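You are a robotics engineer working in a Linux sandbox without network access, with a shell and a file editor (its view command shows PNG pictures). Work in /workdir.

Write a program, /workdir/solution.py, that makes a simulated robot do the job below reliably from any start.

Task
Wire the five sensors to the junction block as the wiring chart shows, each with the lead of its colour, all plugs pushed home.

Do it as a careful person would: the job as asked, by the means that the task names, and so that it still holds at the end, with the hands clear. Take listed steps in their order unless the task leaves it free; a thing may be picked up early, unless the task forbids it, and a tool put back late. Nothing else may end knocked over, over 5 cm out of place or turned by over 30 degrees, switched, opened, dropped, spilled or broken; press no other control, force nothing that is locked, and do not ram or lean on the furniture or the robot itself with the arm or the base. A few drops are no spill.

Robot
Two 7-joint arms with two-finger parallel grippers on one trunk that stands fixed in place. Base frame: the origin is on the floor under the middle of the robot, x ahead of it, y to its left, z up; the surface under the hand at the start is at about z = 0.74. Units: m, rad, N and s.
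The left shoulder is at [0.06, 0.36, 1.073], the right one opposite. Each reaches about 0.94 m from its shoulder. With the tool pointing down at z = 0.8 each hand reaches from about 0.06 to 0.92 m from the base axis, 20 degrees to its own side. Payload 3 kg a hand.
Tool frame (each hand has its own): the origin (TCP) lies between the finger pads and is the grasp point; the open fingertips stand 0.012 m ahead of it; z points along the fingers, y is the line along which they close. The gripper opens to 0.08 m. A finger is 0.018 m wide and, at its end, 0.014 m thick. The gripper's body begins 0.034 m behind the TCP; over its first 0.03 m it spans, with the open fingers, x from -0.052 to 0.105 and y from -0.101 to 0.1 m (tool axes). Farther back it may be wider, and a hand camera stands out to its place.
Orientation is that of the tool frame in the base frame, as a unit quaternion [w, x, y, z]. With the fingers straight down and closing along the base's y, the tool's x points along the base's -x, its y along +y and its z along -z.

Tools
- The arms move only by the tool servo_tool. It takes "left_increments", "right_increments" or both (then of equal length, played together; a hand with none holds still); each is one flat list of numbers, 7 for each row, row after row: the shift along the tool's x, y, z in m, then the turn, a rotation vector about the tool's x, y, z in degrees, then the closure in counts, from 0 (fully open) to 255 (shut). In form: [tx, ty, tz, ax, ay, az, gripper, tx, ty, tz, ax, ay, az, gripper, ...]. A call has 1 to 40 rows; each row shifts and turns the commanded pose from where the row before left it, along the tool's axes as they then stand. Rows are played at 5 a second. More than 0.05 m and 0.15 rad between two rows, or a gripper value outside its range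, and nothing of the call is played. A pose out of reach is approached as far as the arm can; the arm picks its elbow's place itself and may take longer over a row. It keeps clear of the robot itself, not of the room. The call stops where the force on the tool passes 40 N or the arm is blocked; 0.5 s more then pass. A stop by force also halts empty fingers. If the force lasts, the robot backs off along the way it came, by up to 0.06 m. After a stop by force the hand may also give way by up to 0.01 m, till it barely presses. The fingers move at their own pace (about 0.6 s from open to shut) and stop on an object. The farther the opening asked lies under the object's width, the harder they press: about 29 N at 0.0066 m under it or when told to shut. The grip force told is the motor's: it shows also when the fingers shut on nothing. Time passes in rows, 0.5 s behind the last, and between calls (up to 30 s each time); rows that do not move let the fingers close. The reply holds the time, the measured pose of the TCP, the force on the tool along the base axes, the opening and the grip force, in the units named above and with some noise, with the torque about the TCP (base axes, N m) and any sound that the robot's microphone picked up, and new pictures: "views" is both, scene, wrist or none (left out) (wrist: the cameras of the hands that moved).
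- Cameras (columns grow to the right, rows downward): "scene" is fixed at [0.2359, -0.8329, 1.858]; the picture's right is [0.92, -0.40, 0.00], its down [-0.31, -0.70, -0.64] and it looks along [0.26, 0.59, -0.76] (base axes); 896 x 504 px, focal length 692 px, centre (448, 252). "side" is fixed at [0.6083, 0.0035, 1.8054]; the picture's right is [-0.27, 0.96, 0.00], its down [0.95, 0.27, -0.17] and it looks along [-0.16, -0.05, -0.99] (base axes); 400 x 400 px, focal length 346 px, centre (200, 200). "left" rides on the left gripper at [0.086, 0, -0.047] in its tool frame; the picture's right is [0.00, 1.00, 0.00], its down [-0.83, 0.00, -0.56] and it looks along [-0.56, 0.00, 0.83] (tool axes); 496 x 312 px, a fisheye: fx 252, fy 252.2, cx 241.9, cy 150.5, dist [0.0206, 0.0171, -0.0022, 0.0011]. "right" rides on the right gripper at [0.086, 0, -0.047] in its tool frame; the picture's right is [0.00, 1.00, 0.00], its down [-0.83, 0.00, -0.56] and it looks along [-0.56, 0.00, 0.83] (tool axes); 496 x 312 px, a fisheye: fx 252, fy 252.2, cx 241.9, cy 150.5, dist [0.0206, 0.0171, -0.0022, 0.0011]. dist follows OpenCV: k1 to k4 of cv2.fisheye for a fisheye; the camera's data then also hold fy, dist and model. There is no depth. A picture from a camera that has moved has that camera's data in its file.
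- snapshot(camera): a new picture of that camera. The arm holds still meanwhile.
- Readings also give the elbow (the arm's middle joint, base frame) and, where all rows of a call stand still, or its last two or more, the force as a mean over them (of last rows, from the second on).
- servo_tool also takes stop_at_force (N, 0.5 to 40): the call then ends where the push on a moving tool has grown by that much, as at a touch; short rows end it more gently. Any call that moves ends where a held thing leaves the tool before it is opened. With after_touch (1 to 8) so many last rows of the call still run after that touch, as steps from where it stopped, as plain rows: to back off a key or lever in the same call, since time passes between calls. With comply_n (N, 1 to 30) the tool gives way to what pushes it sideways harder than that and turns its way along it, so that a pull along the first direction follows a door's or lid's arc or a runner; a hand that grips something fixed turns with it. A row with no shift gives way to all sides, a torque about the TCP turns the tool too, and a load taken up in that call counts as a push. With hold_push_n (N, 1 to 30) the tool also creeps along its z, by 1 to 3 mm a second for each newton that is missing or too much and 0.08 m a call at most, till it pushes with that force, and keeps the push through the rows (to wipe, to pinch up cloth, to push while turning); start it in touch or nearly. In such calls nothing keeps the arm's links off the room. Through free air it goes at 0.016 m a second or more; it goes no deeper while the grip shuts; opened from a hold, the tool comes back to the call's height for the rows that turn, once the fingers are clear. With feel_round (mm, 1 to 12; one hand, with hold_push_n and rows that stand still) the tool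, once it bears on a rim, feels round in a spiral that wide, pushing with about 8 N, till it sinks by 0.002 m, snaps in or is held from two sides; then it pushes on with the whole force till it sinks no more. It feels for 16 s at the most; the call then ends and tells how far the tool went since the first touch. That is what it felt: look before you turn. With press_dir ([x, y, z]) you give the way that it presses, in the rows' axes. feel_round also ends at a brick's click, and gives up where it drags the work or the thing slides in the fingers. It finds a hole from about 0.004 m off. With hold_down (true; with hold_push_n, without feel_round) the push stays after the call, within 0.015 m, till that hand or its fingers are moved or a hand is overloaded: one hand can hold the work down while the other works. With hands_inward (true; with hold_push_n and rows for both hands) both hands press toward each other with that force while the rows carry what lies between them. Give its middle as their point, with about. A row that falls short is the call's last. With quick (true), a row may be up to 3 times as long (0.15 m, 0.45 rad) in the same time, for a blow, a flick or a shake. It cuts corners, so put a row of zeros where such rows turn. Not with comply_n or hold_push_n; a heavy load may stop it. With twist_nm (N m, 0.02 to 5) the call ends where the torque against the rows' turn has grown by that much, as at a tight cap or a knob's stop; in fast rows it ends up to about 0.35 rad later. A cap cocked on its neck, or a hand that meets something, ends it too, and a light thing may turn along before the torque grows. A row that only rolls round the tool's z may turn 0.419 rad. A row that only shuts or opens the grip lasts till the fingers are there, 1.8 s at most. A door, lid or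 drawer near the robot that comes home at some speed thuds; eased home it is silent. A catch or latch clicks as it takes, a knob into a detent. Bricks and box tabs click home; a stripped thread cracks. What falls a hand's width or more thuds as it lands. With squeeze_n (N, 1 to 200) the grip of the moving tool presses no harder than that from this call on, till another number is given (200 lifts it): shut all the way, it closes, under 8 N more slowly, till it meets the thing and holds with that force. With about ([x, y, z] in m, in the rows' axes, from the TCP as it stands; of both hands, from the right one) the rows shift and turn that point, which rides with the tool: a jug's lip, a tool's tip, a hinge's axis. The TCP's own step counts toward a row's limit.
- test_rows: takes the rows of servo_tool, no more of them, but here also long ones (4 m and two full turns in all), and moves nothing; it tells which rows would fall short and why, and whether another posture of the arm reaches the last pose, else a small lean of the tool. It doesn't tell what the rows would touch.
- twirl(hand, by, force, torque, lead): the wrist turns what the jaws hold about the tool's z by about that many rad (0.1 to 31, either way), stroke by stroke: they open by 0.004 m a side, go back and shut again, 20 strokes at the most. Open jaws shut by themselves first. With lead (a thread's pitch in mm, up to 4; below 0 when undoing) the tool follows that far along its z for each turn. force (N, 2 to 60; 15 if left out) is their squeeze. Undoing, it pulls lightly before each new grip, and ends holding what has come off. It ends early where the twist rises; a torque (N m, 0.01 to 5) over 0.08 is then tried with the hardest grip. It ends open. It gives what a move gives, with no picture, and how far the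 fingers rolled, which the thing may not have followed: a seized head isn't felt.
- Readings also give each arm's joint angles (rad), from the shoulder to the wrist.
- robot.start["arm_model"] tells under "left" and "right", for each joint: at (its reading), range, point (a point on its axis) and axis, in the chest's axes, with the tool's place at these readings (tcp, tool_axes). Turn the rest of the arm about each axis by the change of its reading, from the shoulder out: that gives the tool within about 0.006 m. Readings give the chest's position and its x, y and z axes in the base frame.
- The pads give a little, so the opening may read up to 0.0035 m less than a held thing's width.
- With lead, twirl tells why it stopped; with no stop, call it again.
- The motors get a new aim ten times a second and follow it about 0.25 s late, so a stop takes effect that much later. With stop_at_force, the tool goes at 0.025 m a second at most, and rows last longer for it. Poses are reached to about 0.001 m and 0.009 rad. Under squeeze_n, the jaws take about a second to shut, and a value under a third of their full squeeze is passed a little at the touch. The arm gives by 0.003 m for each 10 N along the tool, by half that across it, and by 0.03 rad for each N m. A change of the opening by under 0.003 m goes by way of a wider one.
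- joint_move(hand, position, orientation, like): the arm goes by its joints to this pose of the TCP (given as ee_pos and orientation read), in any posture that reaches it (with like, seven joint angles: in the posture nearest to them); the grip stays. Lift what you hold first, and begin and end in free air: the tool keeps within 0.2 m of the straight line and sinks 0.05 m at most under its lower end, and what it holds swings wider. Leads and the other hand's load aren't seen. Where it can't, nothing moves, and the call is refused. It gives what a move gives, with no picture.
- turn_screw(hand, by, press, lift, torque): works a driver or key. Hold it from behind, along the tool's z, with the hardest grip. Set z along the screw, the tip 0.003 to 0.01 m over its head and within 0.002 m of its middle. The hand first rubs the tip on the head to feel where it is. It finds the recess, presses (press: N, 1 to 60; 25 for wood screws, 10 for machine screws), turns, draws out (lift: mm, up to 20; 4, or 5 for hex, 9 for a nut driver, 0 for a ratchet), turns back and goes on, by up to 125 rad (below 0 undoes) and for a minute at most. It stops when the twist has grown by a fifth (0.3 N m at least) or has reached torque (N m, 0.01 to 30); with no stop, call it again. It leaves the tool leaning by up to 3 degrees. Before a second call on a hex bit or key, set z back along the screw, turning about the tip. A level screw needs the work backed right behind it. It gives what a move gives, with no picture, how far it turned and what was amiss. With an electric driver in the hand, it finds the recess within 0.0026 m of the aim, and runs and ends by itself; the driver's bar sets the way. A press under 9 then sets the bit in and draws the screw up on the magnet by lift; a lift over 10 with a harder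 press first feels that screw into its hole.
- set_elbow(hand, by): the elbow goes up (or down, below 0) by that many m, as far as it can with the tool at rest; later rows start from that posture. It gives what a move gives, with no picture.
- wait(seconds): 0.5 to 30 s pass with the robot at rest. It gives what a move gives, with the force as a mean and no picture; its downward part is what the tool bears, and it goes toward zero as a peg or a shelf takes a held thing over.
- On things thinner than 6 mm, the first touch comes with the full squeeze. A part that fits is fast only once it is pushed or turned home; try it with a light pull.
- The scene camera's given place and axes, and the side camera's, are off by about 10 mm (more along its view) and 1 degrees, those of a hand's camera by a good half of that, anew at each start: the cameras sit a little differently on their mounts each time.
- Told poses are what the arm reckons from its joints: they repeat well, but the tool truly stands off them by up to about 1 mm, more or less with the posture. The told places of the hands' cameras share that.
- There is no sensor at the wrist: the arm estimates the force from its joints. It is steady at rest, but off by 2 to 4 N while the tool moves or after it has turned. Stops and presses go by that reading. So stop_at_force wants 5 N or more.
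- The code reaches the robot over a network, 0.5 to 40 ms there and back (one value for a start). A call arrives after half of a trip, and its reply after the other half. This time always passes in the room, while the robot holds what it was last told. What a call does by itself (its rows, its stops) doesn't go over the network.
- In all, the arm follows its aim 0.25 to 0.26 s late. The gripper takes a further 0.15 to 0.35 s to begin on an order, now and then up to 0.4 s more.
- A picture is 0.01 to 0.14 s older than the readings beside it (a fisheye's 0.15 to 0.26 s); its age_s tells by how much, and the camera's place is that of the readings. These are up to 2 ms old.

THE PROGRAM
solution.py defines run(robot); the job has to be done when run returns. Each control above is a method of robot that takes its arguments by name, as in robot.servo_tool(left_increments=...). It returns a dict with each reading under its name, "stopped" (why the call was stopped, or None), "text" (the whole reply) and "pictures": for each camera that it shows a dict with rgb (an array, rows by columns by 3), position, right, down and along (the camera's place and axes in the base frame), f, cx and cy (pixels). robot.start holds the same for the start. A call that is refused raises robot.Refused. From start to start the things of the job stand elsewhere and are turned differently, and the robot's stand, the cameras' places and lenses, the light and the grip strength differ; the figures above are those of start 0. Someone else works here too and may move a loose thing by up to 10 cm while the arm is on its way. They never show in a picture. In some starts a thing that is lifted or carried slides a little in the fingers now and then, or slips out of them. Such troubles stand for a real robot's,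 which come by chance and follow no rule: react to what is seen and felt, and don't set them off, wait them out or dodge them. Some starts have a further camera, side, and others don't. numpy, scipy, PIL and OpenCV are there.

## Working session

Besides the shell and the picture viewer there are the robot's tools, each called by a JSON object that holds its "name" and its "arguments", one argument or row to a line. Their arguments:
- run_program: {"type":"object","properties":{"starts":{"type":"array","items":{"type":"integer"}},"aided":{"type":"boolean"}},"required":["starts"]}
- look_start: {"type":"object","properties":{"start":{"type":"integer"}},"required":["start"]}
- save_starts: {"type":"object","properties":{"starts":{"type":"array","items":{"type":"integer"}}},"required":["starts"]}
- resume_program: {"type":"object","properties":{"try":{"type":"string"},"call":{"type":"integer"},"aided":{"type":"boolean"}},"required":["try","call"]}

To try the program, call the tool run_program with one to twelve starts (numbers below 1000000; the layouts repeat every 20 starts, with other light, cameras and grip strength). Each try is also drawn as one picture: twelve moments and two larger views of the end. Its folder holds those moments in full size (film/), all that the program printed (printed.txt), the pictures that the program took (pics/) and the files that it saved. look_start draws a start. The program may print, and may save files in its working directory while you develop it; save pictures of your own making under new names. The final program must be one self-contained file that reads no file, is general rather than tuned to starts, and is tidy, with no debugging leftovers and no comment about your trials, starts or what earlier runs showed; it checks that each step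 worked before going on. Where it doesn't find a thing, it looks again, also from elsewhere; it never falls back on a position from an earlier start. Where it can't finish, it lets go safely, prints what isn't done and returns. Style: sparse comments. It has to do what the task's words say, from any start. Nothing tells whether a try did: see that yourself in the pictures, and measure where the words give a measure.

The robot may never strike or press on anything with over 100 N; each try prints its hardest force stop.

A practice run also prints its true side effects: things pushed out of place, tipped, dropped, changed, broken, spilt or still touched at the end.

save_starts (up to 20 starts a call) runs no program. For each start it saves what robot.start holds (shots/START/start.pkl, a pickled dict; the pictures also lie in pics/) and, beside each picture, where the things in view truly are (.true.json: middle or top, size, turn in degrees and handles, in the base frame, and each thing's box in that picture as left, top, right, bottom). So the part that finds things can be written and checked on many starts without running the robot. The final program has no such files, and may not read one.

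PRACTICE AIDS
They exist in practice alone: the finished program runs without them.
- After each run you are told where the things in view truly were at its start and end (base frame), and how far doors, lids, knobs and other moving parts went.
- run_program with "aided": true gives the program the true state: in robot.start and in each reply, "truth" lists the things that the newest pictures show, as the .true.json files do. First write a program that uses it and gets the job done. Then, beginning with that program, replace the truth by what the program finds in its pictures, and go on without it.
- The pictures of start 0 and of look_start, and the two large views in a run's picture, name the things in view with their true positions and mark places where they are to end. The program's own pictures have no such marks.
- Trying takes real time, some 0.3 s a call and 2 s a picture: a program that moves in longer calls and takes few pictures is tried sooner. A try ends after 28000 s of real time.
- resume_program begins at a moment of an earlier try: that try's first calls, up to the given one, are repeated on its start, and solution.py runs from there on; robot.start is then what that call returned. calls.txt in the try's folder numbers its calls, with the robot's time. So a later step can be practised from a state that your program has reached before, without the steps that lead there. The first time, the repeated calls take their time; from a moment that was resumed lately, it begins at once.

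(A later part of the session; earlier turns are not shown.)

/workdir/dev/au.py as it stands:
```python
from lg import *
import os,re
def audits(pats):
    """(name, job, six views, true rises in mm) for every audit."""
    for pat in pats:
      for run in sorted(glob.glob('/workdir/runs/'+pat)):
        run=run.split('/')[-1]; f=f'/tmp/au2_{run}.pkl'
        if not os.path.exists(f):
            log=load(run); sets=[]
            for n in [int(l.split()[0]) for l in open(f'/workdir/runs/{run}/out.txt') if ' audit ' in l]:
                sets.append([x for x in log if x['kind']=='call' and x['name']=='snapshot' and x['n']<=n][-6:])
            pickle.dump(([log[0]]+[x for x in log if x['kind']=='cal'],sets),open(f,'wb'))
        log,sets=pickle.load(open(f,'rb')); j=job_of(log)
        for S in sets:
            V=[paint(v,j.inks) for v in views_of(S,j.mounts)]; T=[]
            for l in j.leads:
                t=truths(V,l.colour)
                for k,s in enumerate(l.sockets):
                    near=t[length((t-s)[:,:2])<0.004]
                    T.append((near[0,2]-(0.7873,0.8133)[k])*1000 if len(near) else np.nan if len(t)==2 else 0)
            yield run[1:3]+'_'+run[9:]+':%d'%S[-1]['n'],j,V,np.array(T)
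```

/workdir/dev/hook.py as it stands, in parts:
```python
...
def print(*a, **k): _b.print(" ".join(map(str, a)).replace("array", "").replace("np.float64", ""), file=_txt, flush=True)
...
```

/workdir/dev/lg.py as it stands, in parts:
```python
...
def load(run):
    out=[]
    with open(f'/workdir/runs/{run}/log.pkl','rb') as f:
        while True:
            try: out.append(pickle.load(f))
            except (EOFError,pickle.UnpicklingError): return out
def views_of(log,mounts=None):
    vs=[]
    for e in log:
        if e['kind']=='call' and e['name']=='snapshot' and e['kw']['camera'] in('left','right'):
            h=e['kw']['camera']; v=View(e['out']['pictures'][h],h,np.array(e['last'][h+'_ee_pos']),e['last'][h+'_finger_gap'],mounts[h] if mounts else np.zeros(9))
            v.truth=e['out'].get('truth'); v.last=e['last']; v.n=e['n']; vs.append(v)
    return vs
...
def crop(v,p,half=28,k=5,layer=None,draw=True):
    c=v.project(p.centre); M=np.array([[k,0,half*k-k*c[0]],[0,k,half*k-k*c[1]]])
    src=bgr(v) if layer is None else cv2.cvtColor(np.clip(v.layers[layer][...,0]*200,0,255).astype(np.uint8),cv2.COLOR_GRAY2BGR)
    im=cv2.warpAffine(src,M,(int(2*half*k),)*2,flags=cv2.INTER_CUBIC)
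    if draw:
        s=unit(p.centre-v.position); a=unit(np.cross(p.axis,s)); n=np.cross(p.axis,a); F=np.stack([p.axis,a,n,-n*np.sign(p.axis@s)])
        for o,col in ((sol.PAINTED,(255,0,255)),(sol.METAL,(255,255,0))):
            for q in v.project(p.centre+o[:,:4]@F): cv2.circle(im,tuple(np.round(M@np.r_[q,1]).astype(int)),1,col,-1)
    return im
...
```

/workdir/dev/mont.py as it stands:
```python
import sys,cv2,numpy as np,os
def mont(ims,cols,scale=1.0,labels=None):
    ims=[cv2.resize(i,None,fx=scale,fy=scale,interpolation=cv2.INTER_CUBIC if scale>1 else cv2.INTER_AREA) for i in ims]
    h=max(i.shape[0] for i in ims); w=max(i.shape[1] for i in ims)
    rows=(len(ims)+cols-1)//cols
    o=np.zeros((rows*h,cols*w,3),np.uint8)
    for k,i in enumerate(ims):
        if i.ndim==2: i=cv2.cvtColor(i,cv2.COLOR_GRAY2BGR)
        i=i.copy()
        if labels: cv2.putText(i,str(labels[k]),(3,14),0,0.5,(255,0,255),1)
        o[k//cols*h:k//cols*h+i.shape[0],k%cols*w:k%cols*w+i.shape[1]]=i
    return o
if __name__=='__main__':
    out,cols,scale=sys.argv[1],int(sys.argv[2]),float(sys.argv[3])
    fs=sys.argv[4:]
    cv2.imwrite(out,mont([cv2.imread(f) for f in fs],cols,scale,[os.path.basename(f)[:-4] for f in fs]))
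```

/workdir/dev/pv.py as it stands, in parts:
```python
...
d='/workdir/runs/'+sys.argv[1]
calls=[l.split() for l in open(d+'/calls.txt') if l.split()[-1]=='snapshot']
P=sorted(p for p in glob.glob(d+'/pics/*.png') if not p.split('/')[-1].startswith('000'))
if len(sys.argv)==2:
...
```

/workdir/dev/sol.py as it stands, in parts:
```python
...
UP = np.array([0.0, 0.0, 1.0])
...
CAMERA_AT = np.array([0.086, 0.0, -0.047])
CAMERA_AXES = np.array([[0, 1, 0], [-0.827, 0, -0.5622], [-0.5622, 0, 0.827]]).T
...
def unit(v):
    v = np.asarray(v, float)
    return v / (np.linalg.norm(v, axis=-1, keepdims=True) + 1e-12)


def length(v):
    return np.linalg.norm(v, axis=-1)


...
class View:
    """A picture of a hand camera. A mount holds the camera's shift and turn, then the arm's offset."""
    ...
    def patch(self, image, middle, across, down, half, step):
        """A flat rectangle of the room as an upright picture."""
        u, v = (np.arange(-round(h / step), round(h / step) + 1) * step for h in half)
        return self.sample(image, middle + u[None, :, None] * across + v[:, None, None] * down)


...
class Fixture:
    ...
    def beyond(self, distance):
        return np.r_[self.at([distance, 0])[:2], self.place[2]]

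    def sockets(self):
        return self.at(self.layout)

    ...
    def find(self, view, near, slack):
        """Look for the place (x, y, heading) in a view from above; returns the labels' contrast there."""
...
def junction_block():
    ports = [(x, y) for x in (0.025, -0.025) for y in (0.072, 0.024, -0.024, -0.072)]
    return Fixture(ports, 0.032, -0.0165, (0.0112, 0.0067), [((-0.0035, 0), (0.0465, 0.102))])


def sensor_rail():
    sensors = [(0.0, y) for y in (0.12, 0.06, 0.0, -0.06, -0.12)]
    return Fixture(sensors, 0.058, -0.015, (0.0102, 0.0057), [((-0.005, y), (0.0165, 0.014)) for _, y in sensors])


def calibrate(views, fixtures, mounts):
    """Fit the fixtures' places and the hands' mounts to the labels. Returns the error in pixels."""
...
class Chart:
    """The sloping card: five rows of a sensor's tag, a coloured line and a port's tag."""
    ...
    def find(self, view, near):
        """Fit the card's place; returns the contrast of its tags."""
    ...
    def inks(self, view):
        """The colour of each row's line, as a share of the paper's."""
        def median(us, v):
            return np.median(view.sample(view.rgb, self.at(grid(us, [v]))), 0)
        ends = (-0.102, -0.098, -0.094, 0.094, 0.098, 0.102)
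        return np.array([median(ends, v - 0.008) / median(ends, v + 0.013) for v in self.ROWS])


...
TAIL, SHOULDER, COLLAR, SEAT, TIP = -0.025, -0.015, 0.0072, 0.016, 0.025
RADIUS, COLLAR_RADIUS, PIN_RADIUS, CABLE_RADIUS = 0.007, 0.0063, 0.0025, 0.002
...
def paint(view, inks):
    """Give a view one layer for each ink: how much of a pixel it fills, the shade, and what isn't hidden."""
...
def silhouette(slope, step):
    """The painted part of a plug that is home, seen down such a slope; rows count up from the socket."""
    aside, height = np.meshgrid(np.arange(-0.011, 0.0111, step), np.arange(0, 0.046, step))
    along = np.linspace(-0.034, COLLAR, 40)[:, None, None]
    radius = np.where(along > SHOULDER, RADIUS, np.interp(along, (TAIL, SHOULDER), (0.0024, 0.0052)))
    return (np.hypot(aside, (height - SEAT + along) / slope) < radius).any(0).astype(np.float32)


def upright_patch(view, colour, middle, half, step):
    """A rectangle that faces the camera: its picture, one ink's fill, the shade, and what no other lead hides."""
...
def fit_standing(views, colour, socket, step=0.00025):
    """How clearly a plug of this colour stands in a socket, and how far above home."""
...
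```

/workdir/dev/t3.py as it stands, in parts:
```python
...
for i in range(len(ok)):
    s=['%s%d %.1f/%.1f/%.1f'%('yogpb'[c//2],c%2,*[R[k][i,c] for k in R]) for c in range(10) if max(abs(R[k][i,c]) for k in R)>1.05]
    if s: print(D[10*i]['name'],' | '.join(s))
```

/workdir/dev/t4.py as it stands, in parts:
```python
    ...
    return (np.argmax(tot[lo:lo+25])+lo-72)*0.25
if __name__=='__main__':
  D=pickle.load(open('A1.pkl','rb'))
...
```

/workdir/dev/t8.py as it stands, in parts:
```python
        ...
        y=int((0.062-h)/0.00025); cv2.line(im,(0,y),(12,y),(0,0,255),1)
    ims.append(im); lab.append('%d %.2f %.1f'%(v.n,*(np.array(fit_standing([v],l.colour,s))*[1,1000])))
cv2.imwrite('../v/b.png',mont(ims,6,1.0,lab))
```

View /workdir/v/a.png

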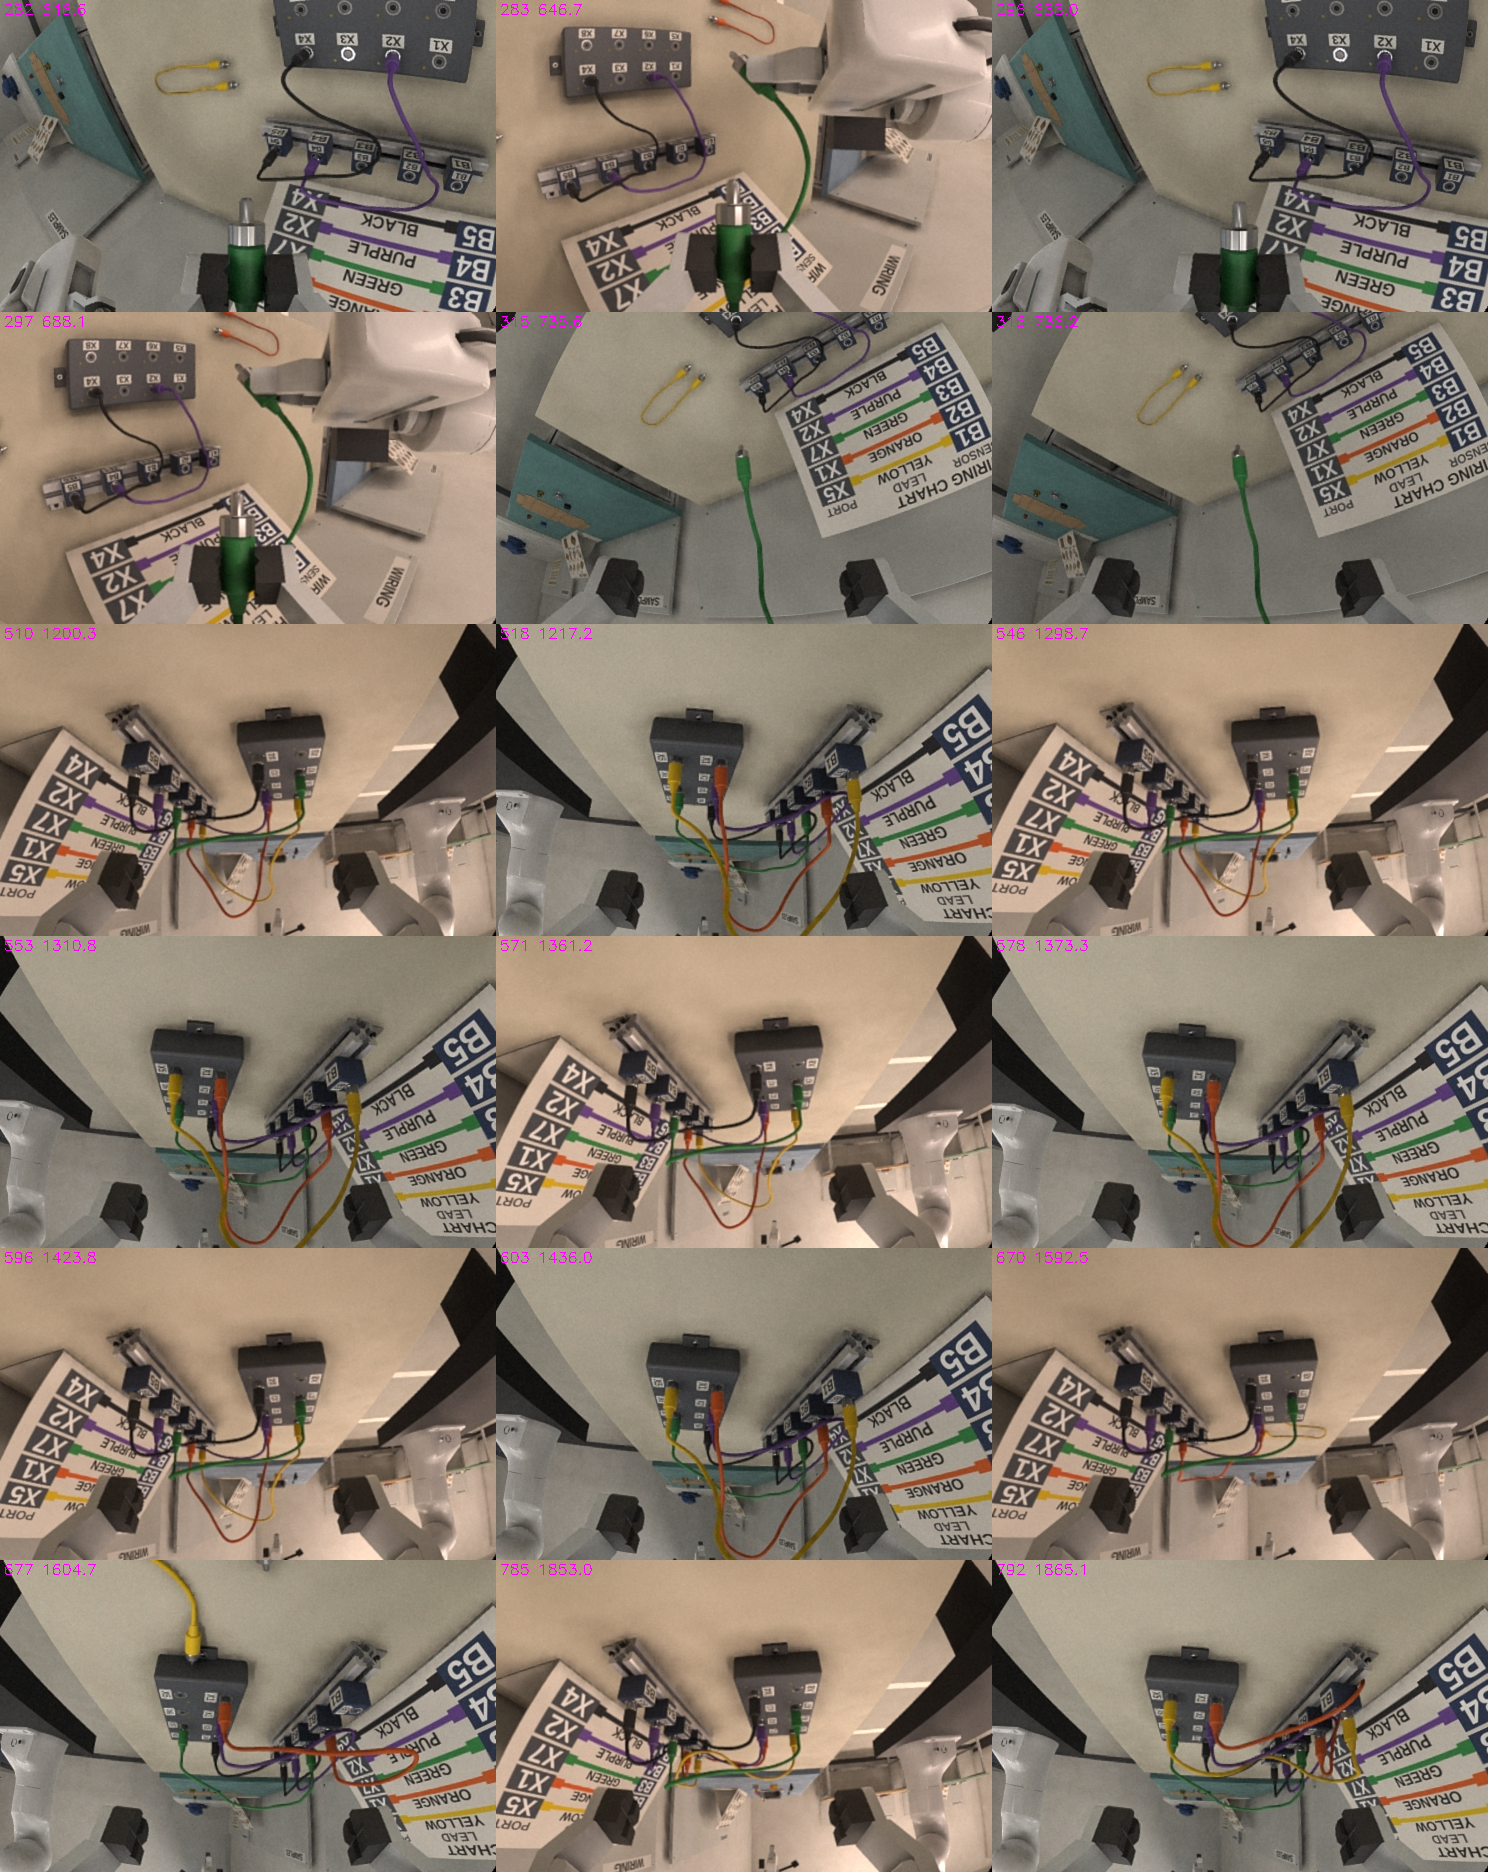

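```bash
cd /workdir/dev; cat > fp.py <<'EOF'
from lg import *
import json
def replay(run):
    d='/workdir/runs/'+run
    calls=[l.split() for l in open(d+'/calls.txt') if l.split()[-1]=='snapshot']
    P=sorted(p for p in glob.glob(d+'/pics/*.png') if not p.split('/')[-1].startswith('000'))
    mounts={h:np.zeros(9) for h in('left','right')}
    def meta(p):
        m=json.load(open(p[:-3]+'json')); return m.get('camera',m) if isinstance(m.get('camera'),dict) else m
    def view(i):
        p=P[i]; m=meta(p); m['rgb']=cv2.imread(p)[:,:,::-1]; h=p.split('_')[-1][:-4]
        R=np.stack([m[k] for k in('right','down','along')],1)@CAMERA_AXES.T
        v=View(m,h,np.array(m['position'])-R@CAMERA_AT,0.08,mounts[h]); v.n=int(calls[i][0]); return v
    block,rail,chart=junction_block(),sensor_rail(),Chart()
    block.find(view(0),[0.6,0,0],0.25); rail.find(view(1),block.beyond(0.16),0.08)
    calibrate([view(i) for i in (1,2,3,4,5,6,10,11,12,13,14)],[block,rail],mounts)
    chart.find(view(18),rail.beyond(0.1)); inks=chart.inks(view(18))
    H=''.join(p.split('_')[-1][0] if meta(p)['position'][2]<0.96 else '-' for p in P)
    sets=[[paint(view(k),inks) for k in range(i,i+6)] for i in range(19,len(P)) if H[i:i+6]=='rrrlll']
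    return [(block.sockets()[p],rail.sockets()[i]) for i,p in enumerate((4,0,6,1,3))],sets
if __name__=='__main__':
  for run in sys.argv[1:]:
    S,sets=replay('040_start'+run)
    for V in sets:
        new=[fit_standing(V,c,s[e]) for c,s in enumerate(S) for e in(0,1)]
        pe=sol.paint_edge; sol.paint_edge=lambda *a:np.zeros(25)
        old=[fit_standing(V,c,s[e]) for c,s in enumerate(S) for e in(0,1)]; sol.paint_edge=pe
        print(run,V[0].n,' '.join('%s%d %.1f/%.1f'%('yogpb'[i//2],i%2,1000*a[1],1000*b[1]) for i,(a,b) in enumerate(zip(old,new))))
EOF
python3 fp.py 254 268; cat > t6.py <<'EOF'
from fp import *
S,sets=replay(sys.argv[1]); c,e=int(sys.argv[2]),int(sys.argv[3]); s=S[c][e]; ims=[];lab=[]
for k in sys.argv[4:]:
 for v in sets[int(k)]:
    sight=s+SEAT*UP-v.position
    a=v.patch(v.rgb,s+0.018*UP,unit(np.cross(sight,UP)),-UP,(0.02,0.03),0.0002)
    im=np.ascontiguousarray(np.clip(a[...,::-1]*1.5,0,255).astype(np.uint8))
    for h in (0,SEAT-COLLAR,SEAT-SHOULDER): im[int((0.048-h)/0.0002),::6]=(0,0,255)
    ims.append(im); lab.append('%d %.2f %.1f'%(v.n,*(np.array(fit_standing([v],c,s))*[1,1000])))
cv2.imwrite('../v/b.png',mont(ims,6,1.0,lab))
EOF
python3 t6.py 040_start254 1 1 0 3 4 6
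```

```text
254 510 y0 -0.3/0.2 y1 -0.3/0.2 o0 0.5/0.5 o1 2.8/4.2 g0 0.0/0.2 g1 0.7/0.2 p0 -0.5/0.2 p1 0.3/0.5 b0 1.3/2.8 b1 0.3/1.5
254 546 y0 0.0/0.2 y1 0.3/0.5 o0 0.3/0.5 o1 2.5/4.0 g0 -0.3/-0.0 g1 0.3/-0.5 p0 -0.5/0.2 p1 0.0/0.0 b0 -1.0/0.5 b1 -0.5/0.8
254 571 y0 0.0/0.2 y1 0.3/0.8 o0 0.3/0.5 o1 2.0/4.0 g0 -0.3/-0.0 g1 1.0/0.0 p0 -0.7/-0.2 p1 -0.3/-0.3 b0 -1.7/0.8 b1 -0.5/0.2
254 596 y0 0.0/0.5 y1 0.3/0.5 o0 0.3/0.5 o1 3.0/4.2 g0 0.0/0.0 g1 1.3/0.3 p0 -0.5/0.0 p1 0.3/0.3 b0 -0.3/1.0 b1 0.0/1.0
254 670 y0 10.2/10.2 y1 10.2/10.2 o0 -0.3/-0.3 o1 2.0/3.0 g0 -0.3/-0.0 g1 -0.5/-0.5 p0 -0.3/0.2 p1 -0.5/-0.2 b0 -1.3/0.5 b1 -0.3/0.7
254 760 y0 0.0/0.2 y1 0.0/0.2 o0 0.0/0.0 o1 1.7/4.8 g0 -0.3/-0.0 g1 0.7/-0.0 p0 -0.3/0.2 p1 0.3/0.0 b0 -0.7/0.8 b1 0.3/1.3
254 785 y0 -0.3/0.2 y1 -0.3/-0.0 o0 -0.3/-0.3 o1 0.5/0.5 g0 -0.5/-0.5 g1 -0.7/-0.2 p0 -1.0/-1.0 p1 -0.7/-0.2 b0 -1.3/0.5 b1 -0.5/0.8
268 434 y0 0.0/0.0 y1 0.5/3.5 o0 0.3/0.3 o1 -0.5/-0.2 g0 0.5/0.8 g1 0.5/0.3 p0 0.0/0.5 p1 1.0/0.5 b0 0.0/1.2 b1 -0.3/0.7
268 461 y0 -0.3/-0.3 y1 0.3/3.3 o0 0.0/0.0 o1 -1.0/-1.0 g0 0.0/0.2 g1 0.5/1.8 p0 -0.3/0.2 p1 0.3/0.0 b0 0.0/1.0 b1 -0.7/0.0
268 486 y0 -0.3/-0.0 y1 0.3/3.3 o0 -0.3/-0.3 o1 -1.0/-1.0 g0 0.3/0.3 g1 0.0/0.0 p0 0.0/0.8 p1 0.5/0.0 b0 -0.7/0.5 b1 -0.5/0.5
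268 511 y0 -0.3/-0.0 y1 0.3/3.3 o0 -0.3/-0.3 o1 -0.7/-0.7 g0 0.3/0.5 g1 0.3/0.3 p0 -0.3/0.5 p1 0.5/0.0 b0 0.0/1.0 b1 -0.7/0.5
268 588 y0 -0.3/-0.3 y1 0.7/3.8 o0 -0.5/-0.2 o1 -1.3/-0.5 g0 0.3/0.5 g1 0.0/0.5 p0 0.0/0.8 p1 1.0/0.2 b0 0.0/1.0 b1 -0.3/0.7
268 614 y0 -0.3/-0.3 y1 -1.3/-4.2 o0 0.3/0.0 o1 -2.5/-3.0 g0 0.0/0.2 g1 0.5/0.0 p0 -0.3/0.5 p1 0.7/-0.0 b0 -0.5/0.5 b1 -0.7/0.0
```

View /workdir/v/b.png

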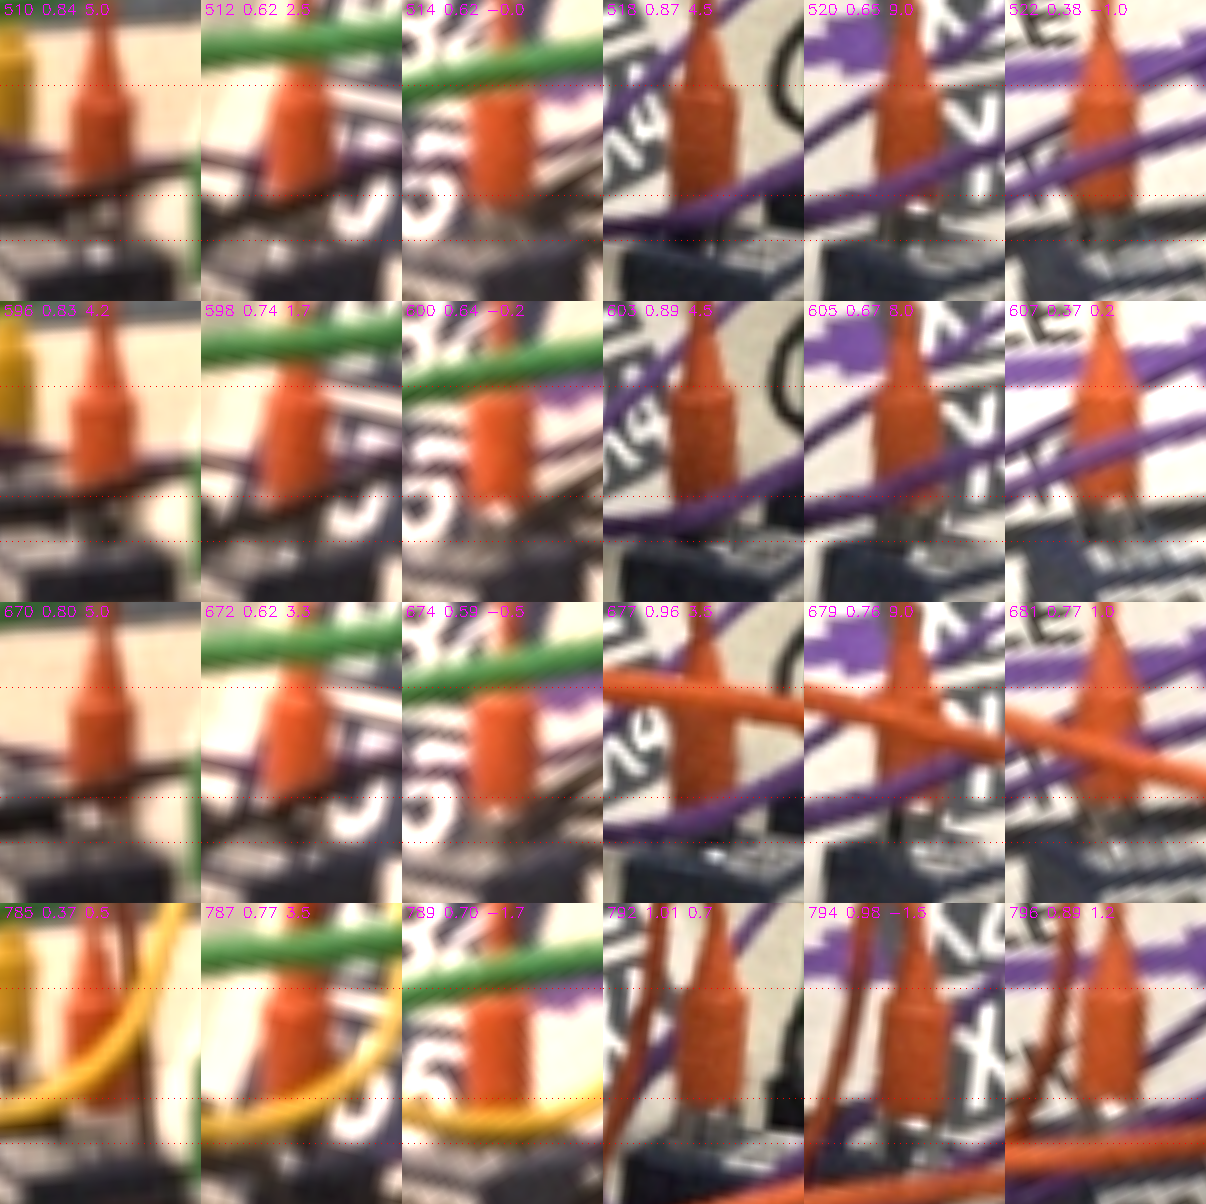

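```bash
cd /workdir/dev; cat > t5.py <<'EOF'
from au import *
from fp import replay
D=[]; step=0.00025
def add(name,S,V,T):
    for i,(c,end) in enumerate(itertools.product(range(5),(0,1))):
        s=S[c][end]; P=[]
        pe=sol.paint_edge; sol.paint_edge=lambda *a:np.zeros(25)
        score,rise=fit_standing(V,c,s)
        for v in V:
            sight=s+SEAT*UP-v.position
            rgb,fill,shade,clear=upright_patch(v,c,s-RADIUS*unit(sight*[1,1,0])+(SEAT-COLLAR)*UP,(18*step,72*step),step)
            P.append(dict(rgb=rgb.astype(np.float16),fill=fill.astype(np.float16),clear=clear.mean(1),pixel=length(sight)/v.focal[0],one=fit_standing([v],c,s)))
        sol.paint_edge=pe
        D.append(dict(name=name,colour=c,end=end,true=T[i],score=score,rise=1000*rise,new=1000*fit_standing(V,c,s)[1],P=P))
if sys.argv[1]=='A':
  for name,j,V,T in audits(['021_*','022_*','023_*','031_*','038_*','039_*','032_*','033_*','037_*']):
    if len(V)==6 and V[0].position[2]<0.97: add(name,[l.sockets for l in j.leads],V,T if V[0].truth is not None else T*np.nan)
else:
  for r in sorted(glob.glob('../runs/040_*')):
    S,sets=replay(r.split('/')[-1])
    for V in sets: add('40_%s:%d'%(r[-3:],V[0].n),S,V,np.full(10,np.nan))
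pickle.dump(D,open(sys.argv[1]+'.pkl','wb'))
EOF
python3 t5.py A & python3 t5.py B; wait; ls -la ?.pkl; python3 t6.py 040_start268 0 1 0 5
```

```text
-rw-r--r-- 1 agent agent 204498114 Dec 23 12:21 A.pkl
-rw-r--r-- 1 agent agent  68166205 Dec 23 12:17 B.pkl
```

View /workdir/v/b.png

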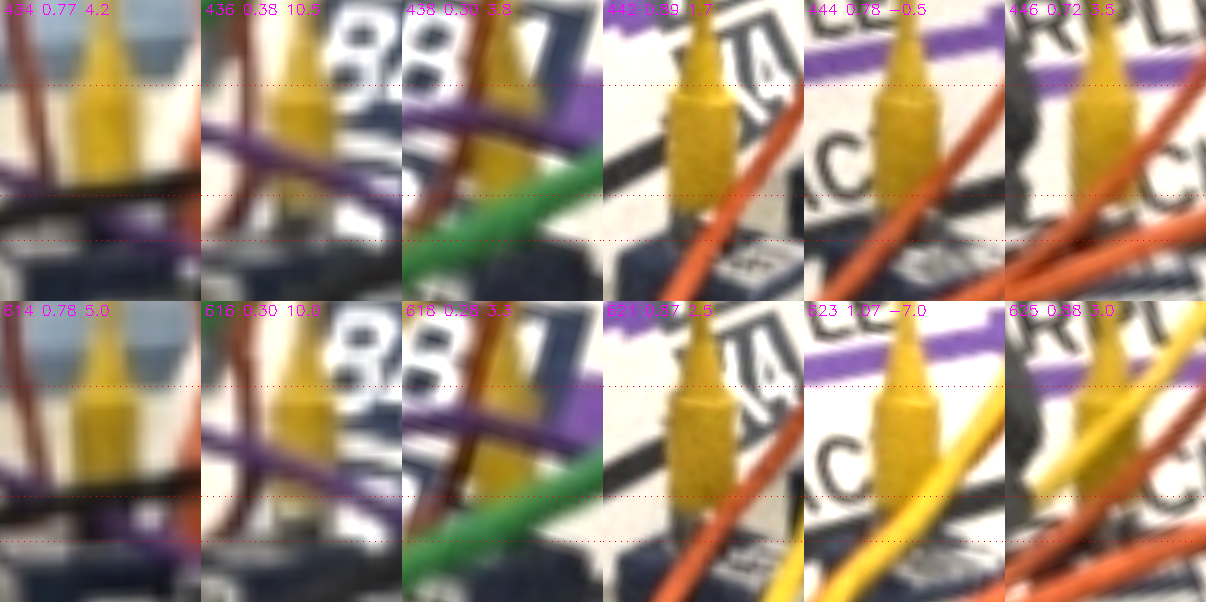

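```bash
cd /workdir/dev; cat > t5.py <<'EOF'
from au import *
from fp import replay
D=[]; step=0.00025
def add(name,S,V,T):
    for i,(colour,end) in enumerate(itertools.product(range(5),(0,1))):
        socket=S[colour][end]; F=[];W=[]
        for view in V:
            sight = socket + SEAT * UP - view.position
            _, fill, shade, clear = upright_patch(view, colour, socket + 0.026 * UP, (0.013, 0.03), step)
            lighter = np.exp(np.median(shade[66:116, 40:65]) - shade)
            fill = np.clip(fill * (lighter if view.vivid[colour] else 2 - lighter), 0, 1)
            pixel = length(sight) / view.focal[0]
            shape = cv2.GaussianBlur(silhouette(-sight[2] / length(sight[:2]), step), (0, 0), pixel / step)
            f=[]
            for cutoff,pw in ((0,1),(100,1),(100,2),(100,4)):
                c=clear.copy(); c[:cutoff]=0
                hits, area = (cv2.matchTemplate(a, b, cv2.TM_CCORR) for a, b in ((c * fill**pw, shape), (c, shape ** 2)))
                f.append((2 * hits - area).max(1) / np.sum(shape ** 2))
            F.append(f); W.append((max(f[0].max(), 0.01) / pixel) ** 2)
        r=np.argmax(np.tensordot(W,F,1),1)*0.25-4
        sc,new=fit_standing(V,colour,socket)
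        D.append((name,sc,T[i],1000*new,*r))
if sys.argv[1]=='A':
  for name,j,V,T in audits(['021_*','022_*','023_*','031_*','038_*','039_*','032_*','033_*','037_*']):
    if len(V)==6 and V[0].position[2]<0.97: add(name,[l.sockets for l in j.leads],V,T if V[0].truth is not None else T*np.nan)
else:
  for r in sorted(glob.glob('../runs/040_*')):
    S,sets=replay(r.split('/')[-1])
    for V in sets: add('40_%s:%d'%(r[-3:],V[0].n),S,V,np.full(10,np.nan))
pickle.dump(D,open(sys.argv[1]+'3.pkl','wb'))
EOF
python3 t5.py A & python3 t5.py B; wait; cat > t3.py <<'EOF'
import pickle,numpy as np
np.set_printoptions(suppress=True,precision=1,linewidth=200)
D=pickle.load(open('A3.pkl','rb'))+pickle.load(open('B3.pkl','rb'))
X=np.array([d[1:] for d in D]).reshape(-1,10,7); ok=(X[...,0]>0.25)&(X[...,3]<8); T=X[...,1]
E=np.where(ok[...,None],X[...,2:],np.nan); m=np.nanmedian(E,1,keepdims=True); print('common',m.mean(0),m.std(0)); E=E-m
for k,n in enumerate(('edge','whole','top','top2','top4')):
    med=np.nanmedian(E[...,k],0); print(n,med,(1.48*np.nanmedian(np.abs(E[...,k]-med),0)))
for i,c in np.argwhere((E[...,0]>1.1)|(T>1.2)): print(D[10*i][0],'yogpb'[c//2]+str(c%2),'' if np.isnan(T[i,c]) else 'T%.1f'%T[i,c],E[i,c],end=' | ')
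EOF
python3 t3.py
```

```text
common [[ 0.4 -0.  -0.3 -2.6 -3.9]] [[0.4 0.3 0.7 0.6 0.3]]
edge [-0.  -0.  -0.1 -0.1  0.  -0.1 -0.   0.1  0.5  0.2] [0.2 0.4 0.2 0.4 0.2 0.4 0.4 0.6 0.4 0.4]
whole [ 0.   0.   0.1  0.   0.1  0.  -0.2  0.8 -0.4 -0.2] [0.2 0.4 0.2 0.6 0.2 0.4 0.4 0.7 0.6 0.4]
top [ 1.4  0.   1.8  0.  -0.8 -2.2  1.1  6.5 -2.6 -2.9] [0.7 0.4 0.9 0.7 0.7 1.1 1.1 3.5 0.9 1.3]
top2 [ 1.2 -0.1  1.5 -0.1 -0.1 -1.2  0.8  4.8 -1.1 -1.1] [0.6 0.4 0.7 0.6 0.4 0.6 0.7 3.  0.6 0.7]
top4 [0.9 0.  1.  0.  0.  0.  0.2 3.2 0.  0. ] [0.6 0.  0.6 0.  0.  0.  0.4 2.2 0.  0. ]
21_11:18 p1 T2.7 [2.  2.2 5.2 3.5 1.1] | 22_11:18 p1 T2.7 [2.4 3.  7.5 7.1 5.8] | 22_11:49 y1 T0.7 [1.4 0.6 0.1 0.2 0.1] | 23_12:477 p0 T2.7 [2.  1.5 2.6 2.4 1. ] | 23_12:477 p1 T3.7 [ 3.3  4.2 11.4 10.6  5.8] | 23_18:460 p0 T1.7 [1.6 1.  2.4 2.4 2. ] | 23_18:460 p1 T4.7 [ 4.6  5.5  9.9 12.4 12. ] | 23_18:481 p0 T1.7 [1.8 1.2 3.  2.5 2. ] | 23_18:502 p0 T1.7 [1.2 1.  3.2 2.5 2.5] | 23_18:646 b1 T0.7 [ 1.2  0.6 -1.1  0.4  0.6] | 31_11:56 y1 T2.7 [2.4 2.4 0.9 1.  0.6] | 31_11:56 p1 T2.7 [1.9 1.4 2.4 3.  2.6] | 38_228:14 p1 T1.7 [2.1 2.8 9.  8.6 7. ] | 38_228:39 b1 T1.7 [ 1.2  0.2 -1.9 -0.5  0. ] | 38_228:64 b1 T2.7 [ 1.   0.2 -1.6 -0.6 -0.1] | 39_228:14 p1 T1.7 [1.8 3.  8.9 9.  7.8] | 39_228:39 b1 T1.7 [ 1.5  0.8 -1.9 -0.2  0. ] | 32_207:342 p1  [ 1.3  2.  10.8 12.   5.8] | 32_207:499 p1  [ 1.8  1.5 11.1  2.8  2. ] | 32_208:455 b0  [ 2.   1.  -1.6 -0.9 -0.4] | 32_208:480 b0  [ 1.6  0.8 -2.6 -1.  -0.5] | 33_212:459 p1  [1.4 2.2 8.  6.1 4.8] | 33_214:444 b0  [ 1.1 -0.2 -3.2 -1.5 -0.1] | 33_217:469 p1  [2.5 2.2 6.5 5.5 4. ] | 33_217:761 p1  [2.  2.  6.2 5.9 3.2] | 33_219:436 b0  [ 1.6  0.5 -1.8 -0.8  0. ] | 33_221:408 p1  [2.  2.  6.5 6.1 5.5] | 37_222:442 b0  [ 1.6  0.4 -2.9 -0.6  0. ] | 37_227:388 p1  [ 1.5  1.5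 10.2  5.6  4.1] | 37_227:412 p1  [1.1 1.6 9.2 4.4 4. ] | 37_228:459 p1  [ 1.3  2.5 10.   9.6  8. ] | 37_240:447 g1  [ 1.4  1.1 -2.1 -1.6 -0.1] | 40_252:424 p1  [1.2 1.6 9.4 4.4 3. ] | 40_254:510 o1  [3.9 2.5 0.1 0.4 0.5] | 40_254:510 b0  [ 2.4  1.  -2.6 -1.4  0. ] | 40_254:510 b1  [ 1.1  0.  -4.1 -1.6  0. ] | 40_254:546 o1  [3.6 2.5 0.  0.2 0.8] | 40_254:571 o1  [ 3.8  2.1 -0.1  0.   0.2] | 40_254:596 o1  [3.8 2.9 0.1 0.4 0.9] | 40_254:670 o1  [2.9 2.2 1.2 1.2 1.8] | 40_254:760 o1  [ 4.5  1.8 -0.6 -0.5  0. ] | 40_259:412 b0  [ 1.9  0.9 -2.6 -1.1  0. ] | 40_259:412 b1  [ 1.1  0.6 -3.9 -1.1  0. ] | 40_259:448 b0  [ 1.6  0.5 -2.5 -1.1  0. ] | 40_259:472 b0  [ 1.4  0.8 -2.  -0.9  0. ] | 40_260:411 b0  [ 1.2  0.1 -1.1 -0.5  0. ] | 40_268:434 y1  [ 3.   0.4  0.  -0.2 -0.5] | 40_268:461 y1  [ 3.1  0.2 -0.4 -0.8 -0.5] | 40_268:461 g1  [ 1.6  0.5 -2.9 -2.  -0.5] | 40_268:486 y1  [ 3.1  0.4 -0.4 -0.6 -0.4] | 40_268:511 y1  [ 2.9  0.4 -0.4 -0.5 -0.2] | 40_268:588 y1  [3.2 0.8 2.8 0.6 0. ] | 
```

```bash
cd /workdir/dev; cat > t4.py <<'EOF'
import pickle,numpy as np
from scipy.ndimage import gaussian_filter1d as G
np.set_printoptions(suppress=True,precision=1,linewidth=200)
D=pickle.load(open('A.pkl','rb'))+pickle.load(open('B.pkl','rb'))
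H=(np.arange(145)-72)*0.25
def prep(d):
    r0=int(round(np.clip(d['rise'],-1,6)/0.25)); out=[]
    for p in d['P']:
        rgb=p['rgb'].astype(np.float32); b=slice(86+r0,109+r0); body=np.median(rgb[b],(0,1))+1e-3; tint=body-body.mean()
        like=rgb@tint/(tint@tint+1) if d['colour']<4 else 1-np.abs(rgb.mean(2)/body.mean()-1)/1.5
        like=np.clip(like,0,1); q=min(np.median(p['fill'][b].astype(np.float32)),1)
        out.append((np.maximum(G(like.mean(1),5,order=1),0)*12.5*q,G(p['clear'],6),like,q,(max(p['one'][0],0.01)/p['pixel']/1000)**2))
    return out
def lowest(o,share):
    tot=sum(w*(e*c**4)**2 for e,c,l,q,w in o)*(H>-2)*(H<8)
    pk=np.flatnonzero((tot[1:-1]>=tot[2:])&(tot[1:-1]>tot[:-2])&(tot[:-2]>0)&(tot[1:-1]>=share*tot.max()))
    return H[pk[0]+1] if len(pk) else 0
def quant(o,share):
    m=(H>-2)&(H<8); h=[];W=[]
    for e,c,l,q,w in o:
        g=(e*c**4)[m]; h.append(H[m][np.argmax(g)]); W.append(w*g.max()**2+1e-9)
    i=np.argsort(h); W=np.array(W)[i]; return np.interp(share,(np.cumsum(W)-W/2)/W.sum(),np.array(h)[i])
names=['edge','whole','low.15','q.1','q.25']
X=[]
for d in D:
    o=prep(d); X.append([d['new'],d['rise'],lowest(o,0.15),quant(o,0.1),quant(o,0.25)])
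X=np.array(X).reshape(-1,10,5); T=np.array([d['true'] for d in D]).reshape(-1,10); ok=np.array([d['score']>0.25 and d['rise']<8 for d in D]).reshape(-1,10)
E=np.where(ok[...,None],X,np.nan); m=np.nanmedian(E,1,keepdims=True); print('common',m.mean(0),m.std(0)); E=E-m
for k,n in enumerate(names):
    med=np.nanmedian(E[...,k],0); print(n,med,(1.48*np.nanmedian(np.abs(E[...,k]-med),0)),np.sum(E[...,k]>1.1))
for i,c in np.argwhere((E[...,[0,3,4]].max(-1)>1.1)|(T>1.2)): print(D[10*i]['name'],'yogpb'[c//2]+str(c%2),'' if np.isnan(T[i,c]) else 'T%.1f'%T[i,c],E[i,c],end=' | ')
EOF
python3 t4.py
```

```text
common [[ 0.4 -0.   0.4 -0.3  0.1]] [[0.4 0.3 0.4 0.4 0.4]]
edge [-0.  -0.  -0.1 -0.1  0.  -0.1 -0.   0.1  0.5  0.2] [0.2 0.4 0.2 0.4 0.2 0.4 0.4 0.6 0.4 0.4] 51
whole [ 0.   0.   0.1  0.   0.1  0.  -0.2  0.7 -0.4 -0.3] [0.2 0.4 0.2 0.6 0.2 0.4 0.4 0.7 0.6 0.4] 53
low.15 [ 0.   0.  -0.2 -0.1  0.  -0.1  0.   0.1  0.5  0.2] [0.4 0.4 0.4 0.4 0.4 0.4 0.4 0.6 0.4 0.4] 53
q.1 [ 0.   0.  -0.1 -0.3  0.1 -0.1 -0.3  0.1  0.4  0.2] [0.2 0.4 0.3 0.4 0.3 0.3 0.4 0.5 0.6 0.5] 50
q.25 [-0.   0.  -0.1 -0.2 -0.  -0.1  0.   0.   0.6  0.2] [0.2 0.4 0.2 0.3 0.2 0.2 0.3 0.5 0.3 0.4] 55
21_11:18 p1 T2.7 [2.  2.2 1.9 2.3 2.2] | 22_11:18 p1 T2.7 [2.4 3.  2.2 0.6 2.7] | 22_11:18 b0 T-0.3 [0.4 0.  0.2 1.2 0.6] | 22_11:49 y1 T0.7 [1.4 0.6 1.2 1.  0.5] | 22_11:49 p0 T0.7 [0.6 0.6 0.5 1.3 0.7] | 22_11:49 b0 T-0.3 [ 0.6 -0.1  0.5  1.4  1.2] | 23_12:477 p0 T2.7 [2.  1.5 1.8 0.8 1.9] | 23_12:477 p1 T3.7 [3.3 4.2 3.  1.8 3.1] | 23_18:460 p0 T1.7 [1.6 1.  1.6 1.5 1.4] | 23_18:460 p1 T4.7 [4.6 5.5 4.4 4.5 4.2] | 23_18:481 p0 T1.7 [1.8 1.3 1.5 1.6 1.5] | 23_18:481 b1 T0.7 [1.  0.  1.  1.1 1.1] | 23_18:502 p0 T1.7 [1.2 1.  1.2 0.2 1.4] | 23_18:624 b1 T0.7 [1.  0.3 0.9 0.5 1.2] | 23_18:646 b1 T0.7 [ 1.2  0.6  1.2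 -0.2  1.4] | 31_11:56 y1 T2.7 [2.4 2.4 2.4 2.3 1.9] | 31_11:56 p1 T2.7 [ 1.9  1.4  2.1 -1.2  0.2] | 31_11:56 b0 T-0.3 [ 0.6 -0.1  0.6  1.2  0.6] | 38_228:14 p1 T1.7 [2.1 2.8 2.1 2.3 2.1] | 38_228:39 b1 T1.7 [ 1.2  0.3  1.2 -0.5  1.2] | 38_228:64 b1 T2.7 [1.  0.3 1.  1.4 1.1] | 39_228:14 p1 T1.7 [1.8 3.  1.8 2.1 1.6] | 39_228:39 b1 T1.7 [1.5 0.7 1.5 2.  1.5] | 32_202:410 y0  [0.2 0.4 0.5 0.  1.1] | 32_202:410 p1  [0.8 1.6 0.8 1.7 1.1] | 32_207:342 p1  [1.3 2.  1.2 0.6 1.1] | 32_207:499 p1  [1.8 1.5 1.8 1.7 1.6] | 32_208:455 b0  [2.  1.  2.  1.5 1.9] | 32_208:480 b0  [1.6 0.7 1.6 1.1 1.4] | 32_209:426 b1  [0.7 0.  0.8 1.3 1. ] | 32_209:451 g0  [0.4 0.6 0.4 1.1 0.4] | 32_209:451 b1  [0.9 0.1 0.9 1.7 1.1] | 33_212:459 p1  [1.4 2.2 1.4 1.4 1.5] | 33_214:444 b0  [ 1.1 -0.3  1.2  0.9  1.1] | 33_216:461 b0  [0.9 0.  1.  1.3 1.1] | 33_217:469 p1  [2.5 2.2 2.5 0.2 1.3] | 33_217:561 b0  [0.8 0.3 0.8 1.5 1. ] | 33_217:761 p1  [2.  2.  1.9 0.7 1.7] | 33_219:436 b0  [1.6 0.5 1.5 1.  1.7] | 33_219:436 b1  [ 0.6 -0.3  0.5  1.4  1. ] | 33_221:408 p1  [2.  2.  2.  1.3 1.5] | 37_222:442 b0  [1.6 0.4 1.6 0.7 1.6] | 37_227:388 p1  [1.5 1.5 1.8 1.  1.5] | 37_227:412 p1  [1.1 1.6 1.1 1.4 1.3] | 37_228:459 p1  [1.3 2.5 1.2 1.6 1.3] | 37_228:484 b1  [1.  0.4 0.9 1.4 0.9] | 37_229:399 b0  [-0.  -0.6  0.   1.1  0.2] | 37_240:397 b1  [0.6 0.4 0.6 1.2 0.7] | 37_240:447 g1  [1.4 1.1 1.5 1.  1. ] | 37_240:447 b0  [ 0.4 -0.4  0.5  1.4  0.9] | 40_252:424 p1  [1.2 1.6 1.  0.9 1.2] | 40_254:510 o1  [3.9 2.5 4.1 0.4 2.4] | 40_254:510 b0  [2.4 1.  2.4 2.4 2.4] | 40_254:510 b1  [1.1 0.  1.1 0.6 1.2] | 40_254:546 o1  [ 3.6  2.5  3.8 -0.5  1.1] | 40_254:571 o1  [ 3.8  2.1  4.  -0.3  0.8] | 40_254:596 o1  [3.8 2.9 4.  0.6 2.7] | 40_254:670 o1  [2.9 2.2 0.9 0.5 1. ] | 40_254:760 o1  [4.5 1.7 6.2 2.6 5. ] | 40_254:785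 b1  [0.9 0.  0.8 0.1 1.3] | 40_255:372 b0  [ 0.9 -0.3  0.9  1.3  1.2] | 40_256:432 b0  [0.9 0.  1.  1.1 1.3] | 40_259:412 b0  [1.9 0.9 1.8 2.1 1.8] | 40_259:412 b1  [1.1 0.6 1.  1.2 1.1] | 40_259:448 b0  [1.6 0.5 1.9 2.1 2. ] | 40_259:472 b0  [1.4 0.7 1.6 1.9 1.8] | 40_259:472 b1  [0.6 0.  0.6 1.2 1.1] | 40_260:411 b0  [1.2 0.1 1.2 1.3 1.1] | 40_260:411 b1  [1.  0.6 1.  1.6 1.2] | 40_268:434 y1  [3.  0.4 3.6 4.4 4.1] | 40_268:434 b0  [ 0.8 -0.1  0.6  1.3  1. ] | 40_268:461 y1  [3.1 0.3 4.4 3.9 4. ] | 40_268:461 g1  [1.6 0.5 1.9 0.5 0.6] | 40_268:486 y1  [3.1 0.4 4.6 3.5 3.7] | 40_268:511 y1  [2.9 0.4 3.8 2.3 3.7] | 40_268:588 y1  [3.2 0.7 3.4 1.6 2.4] | 40_268:614 y1  [-4.2 -1.   4.2  2.5  3.6] | 
```

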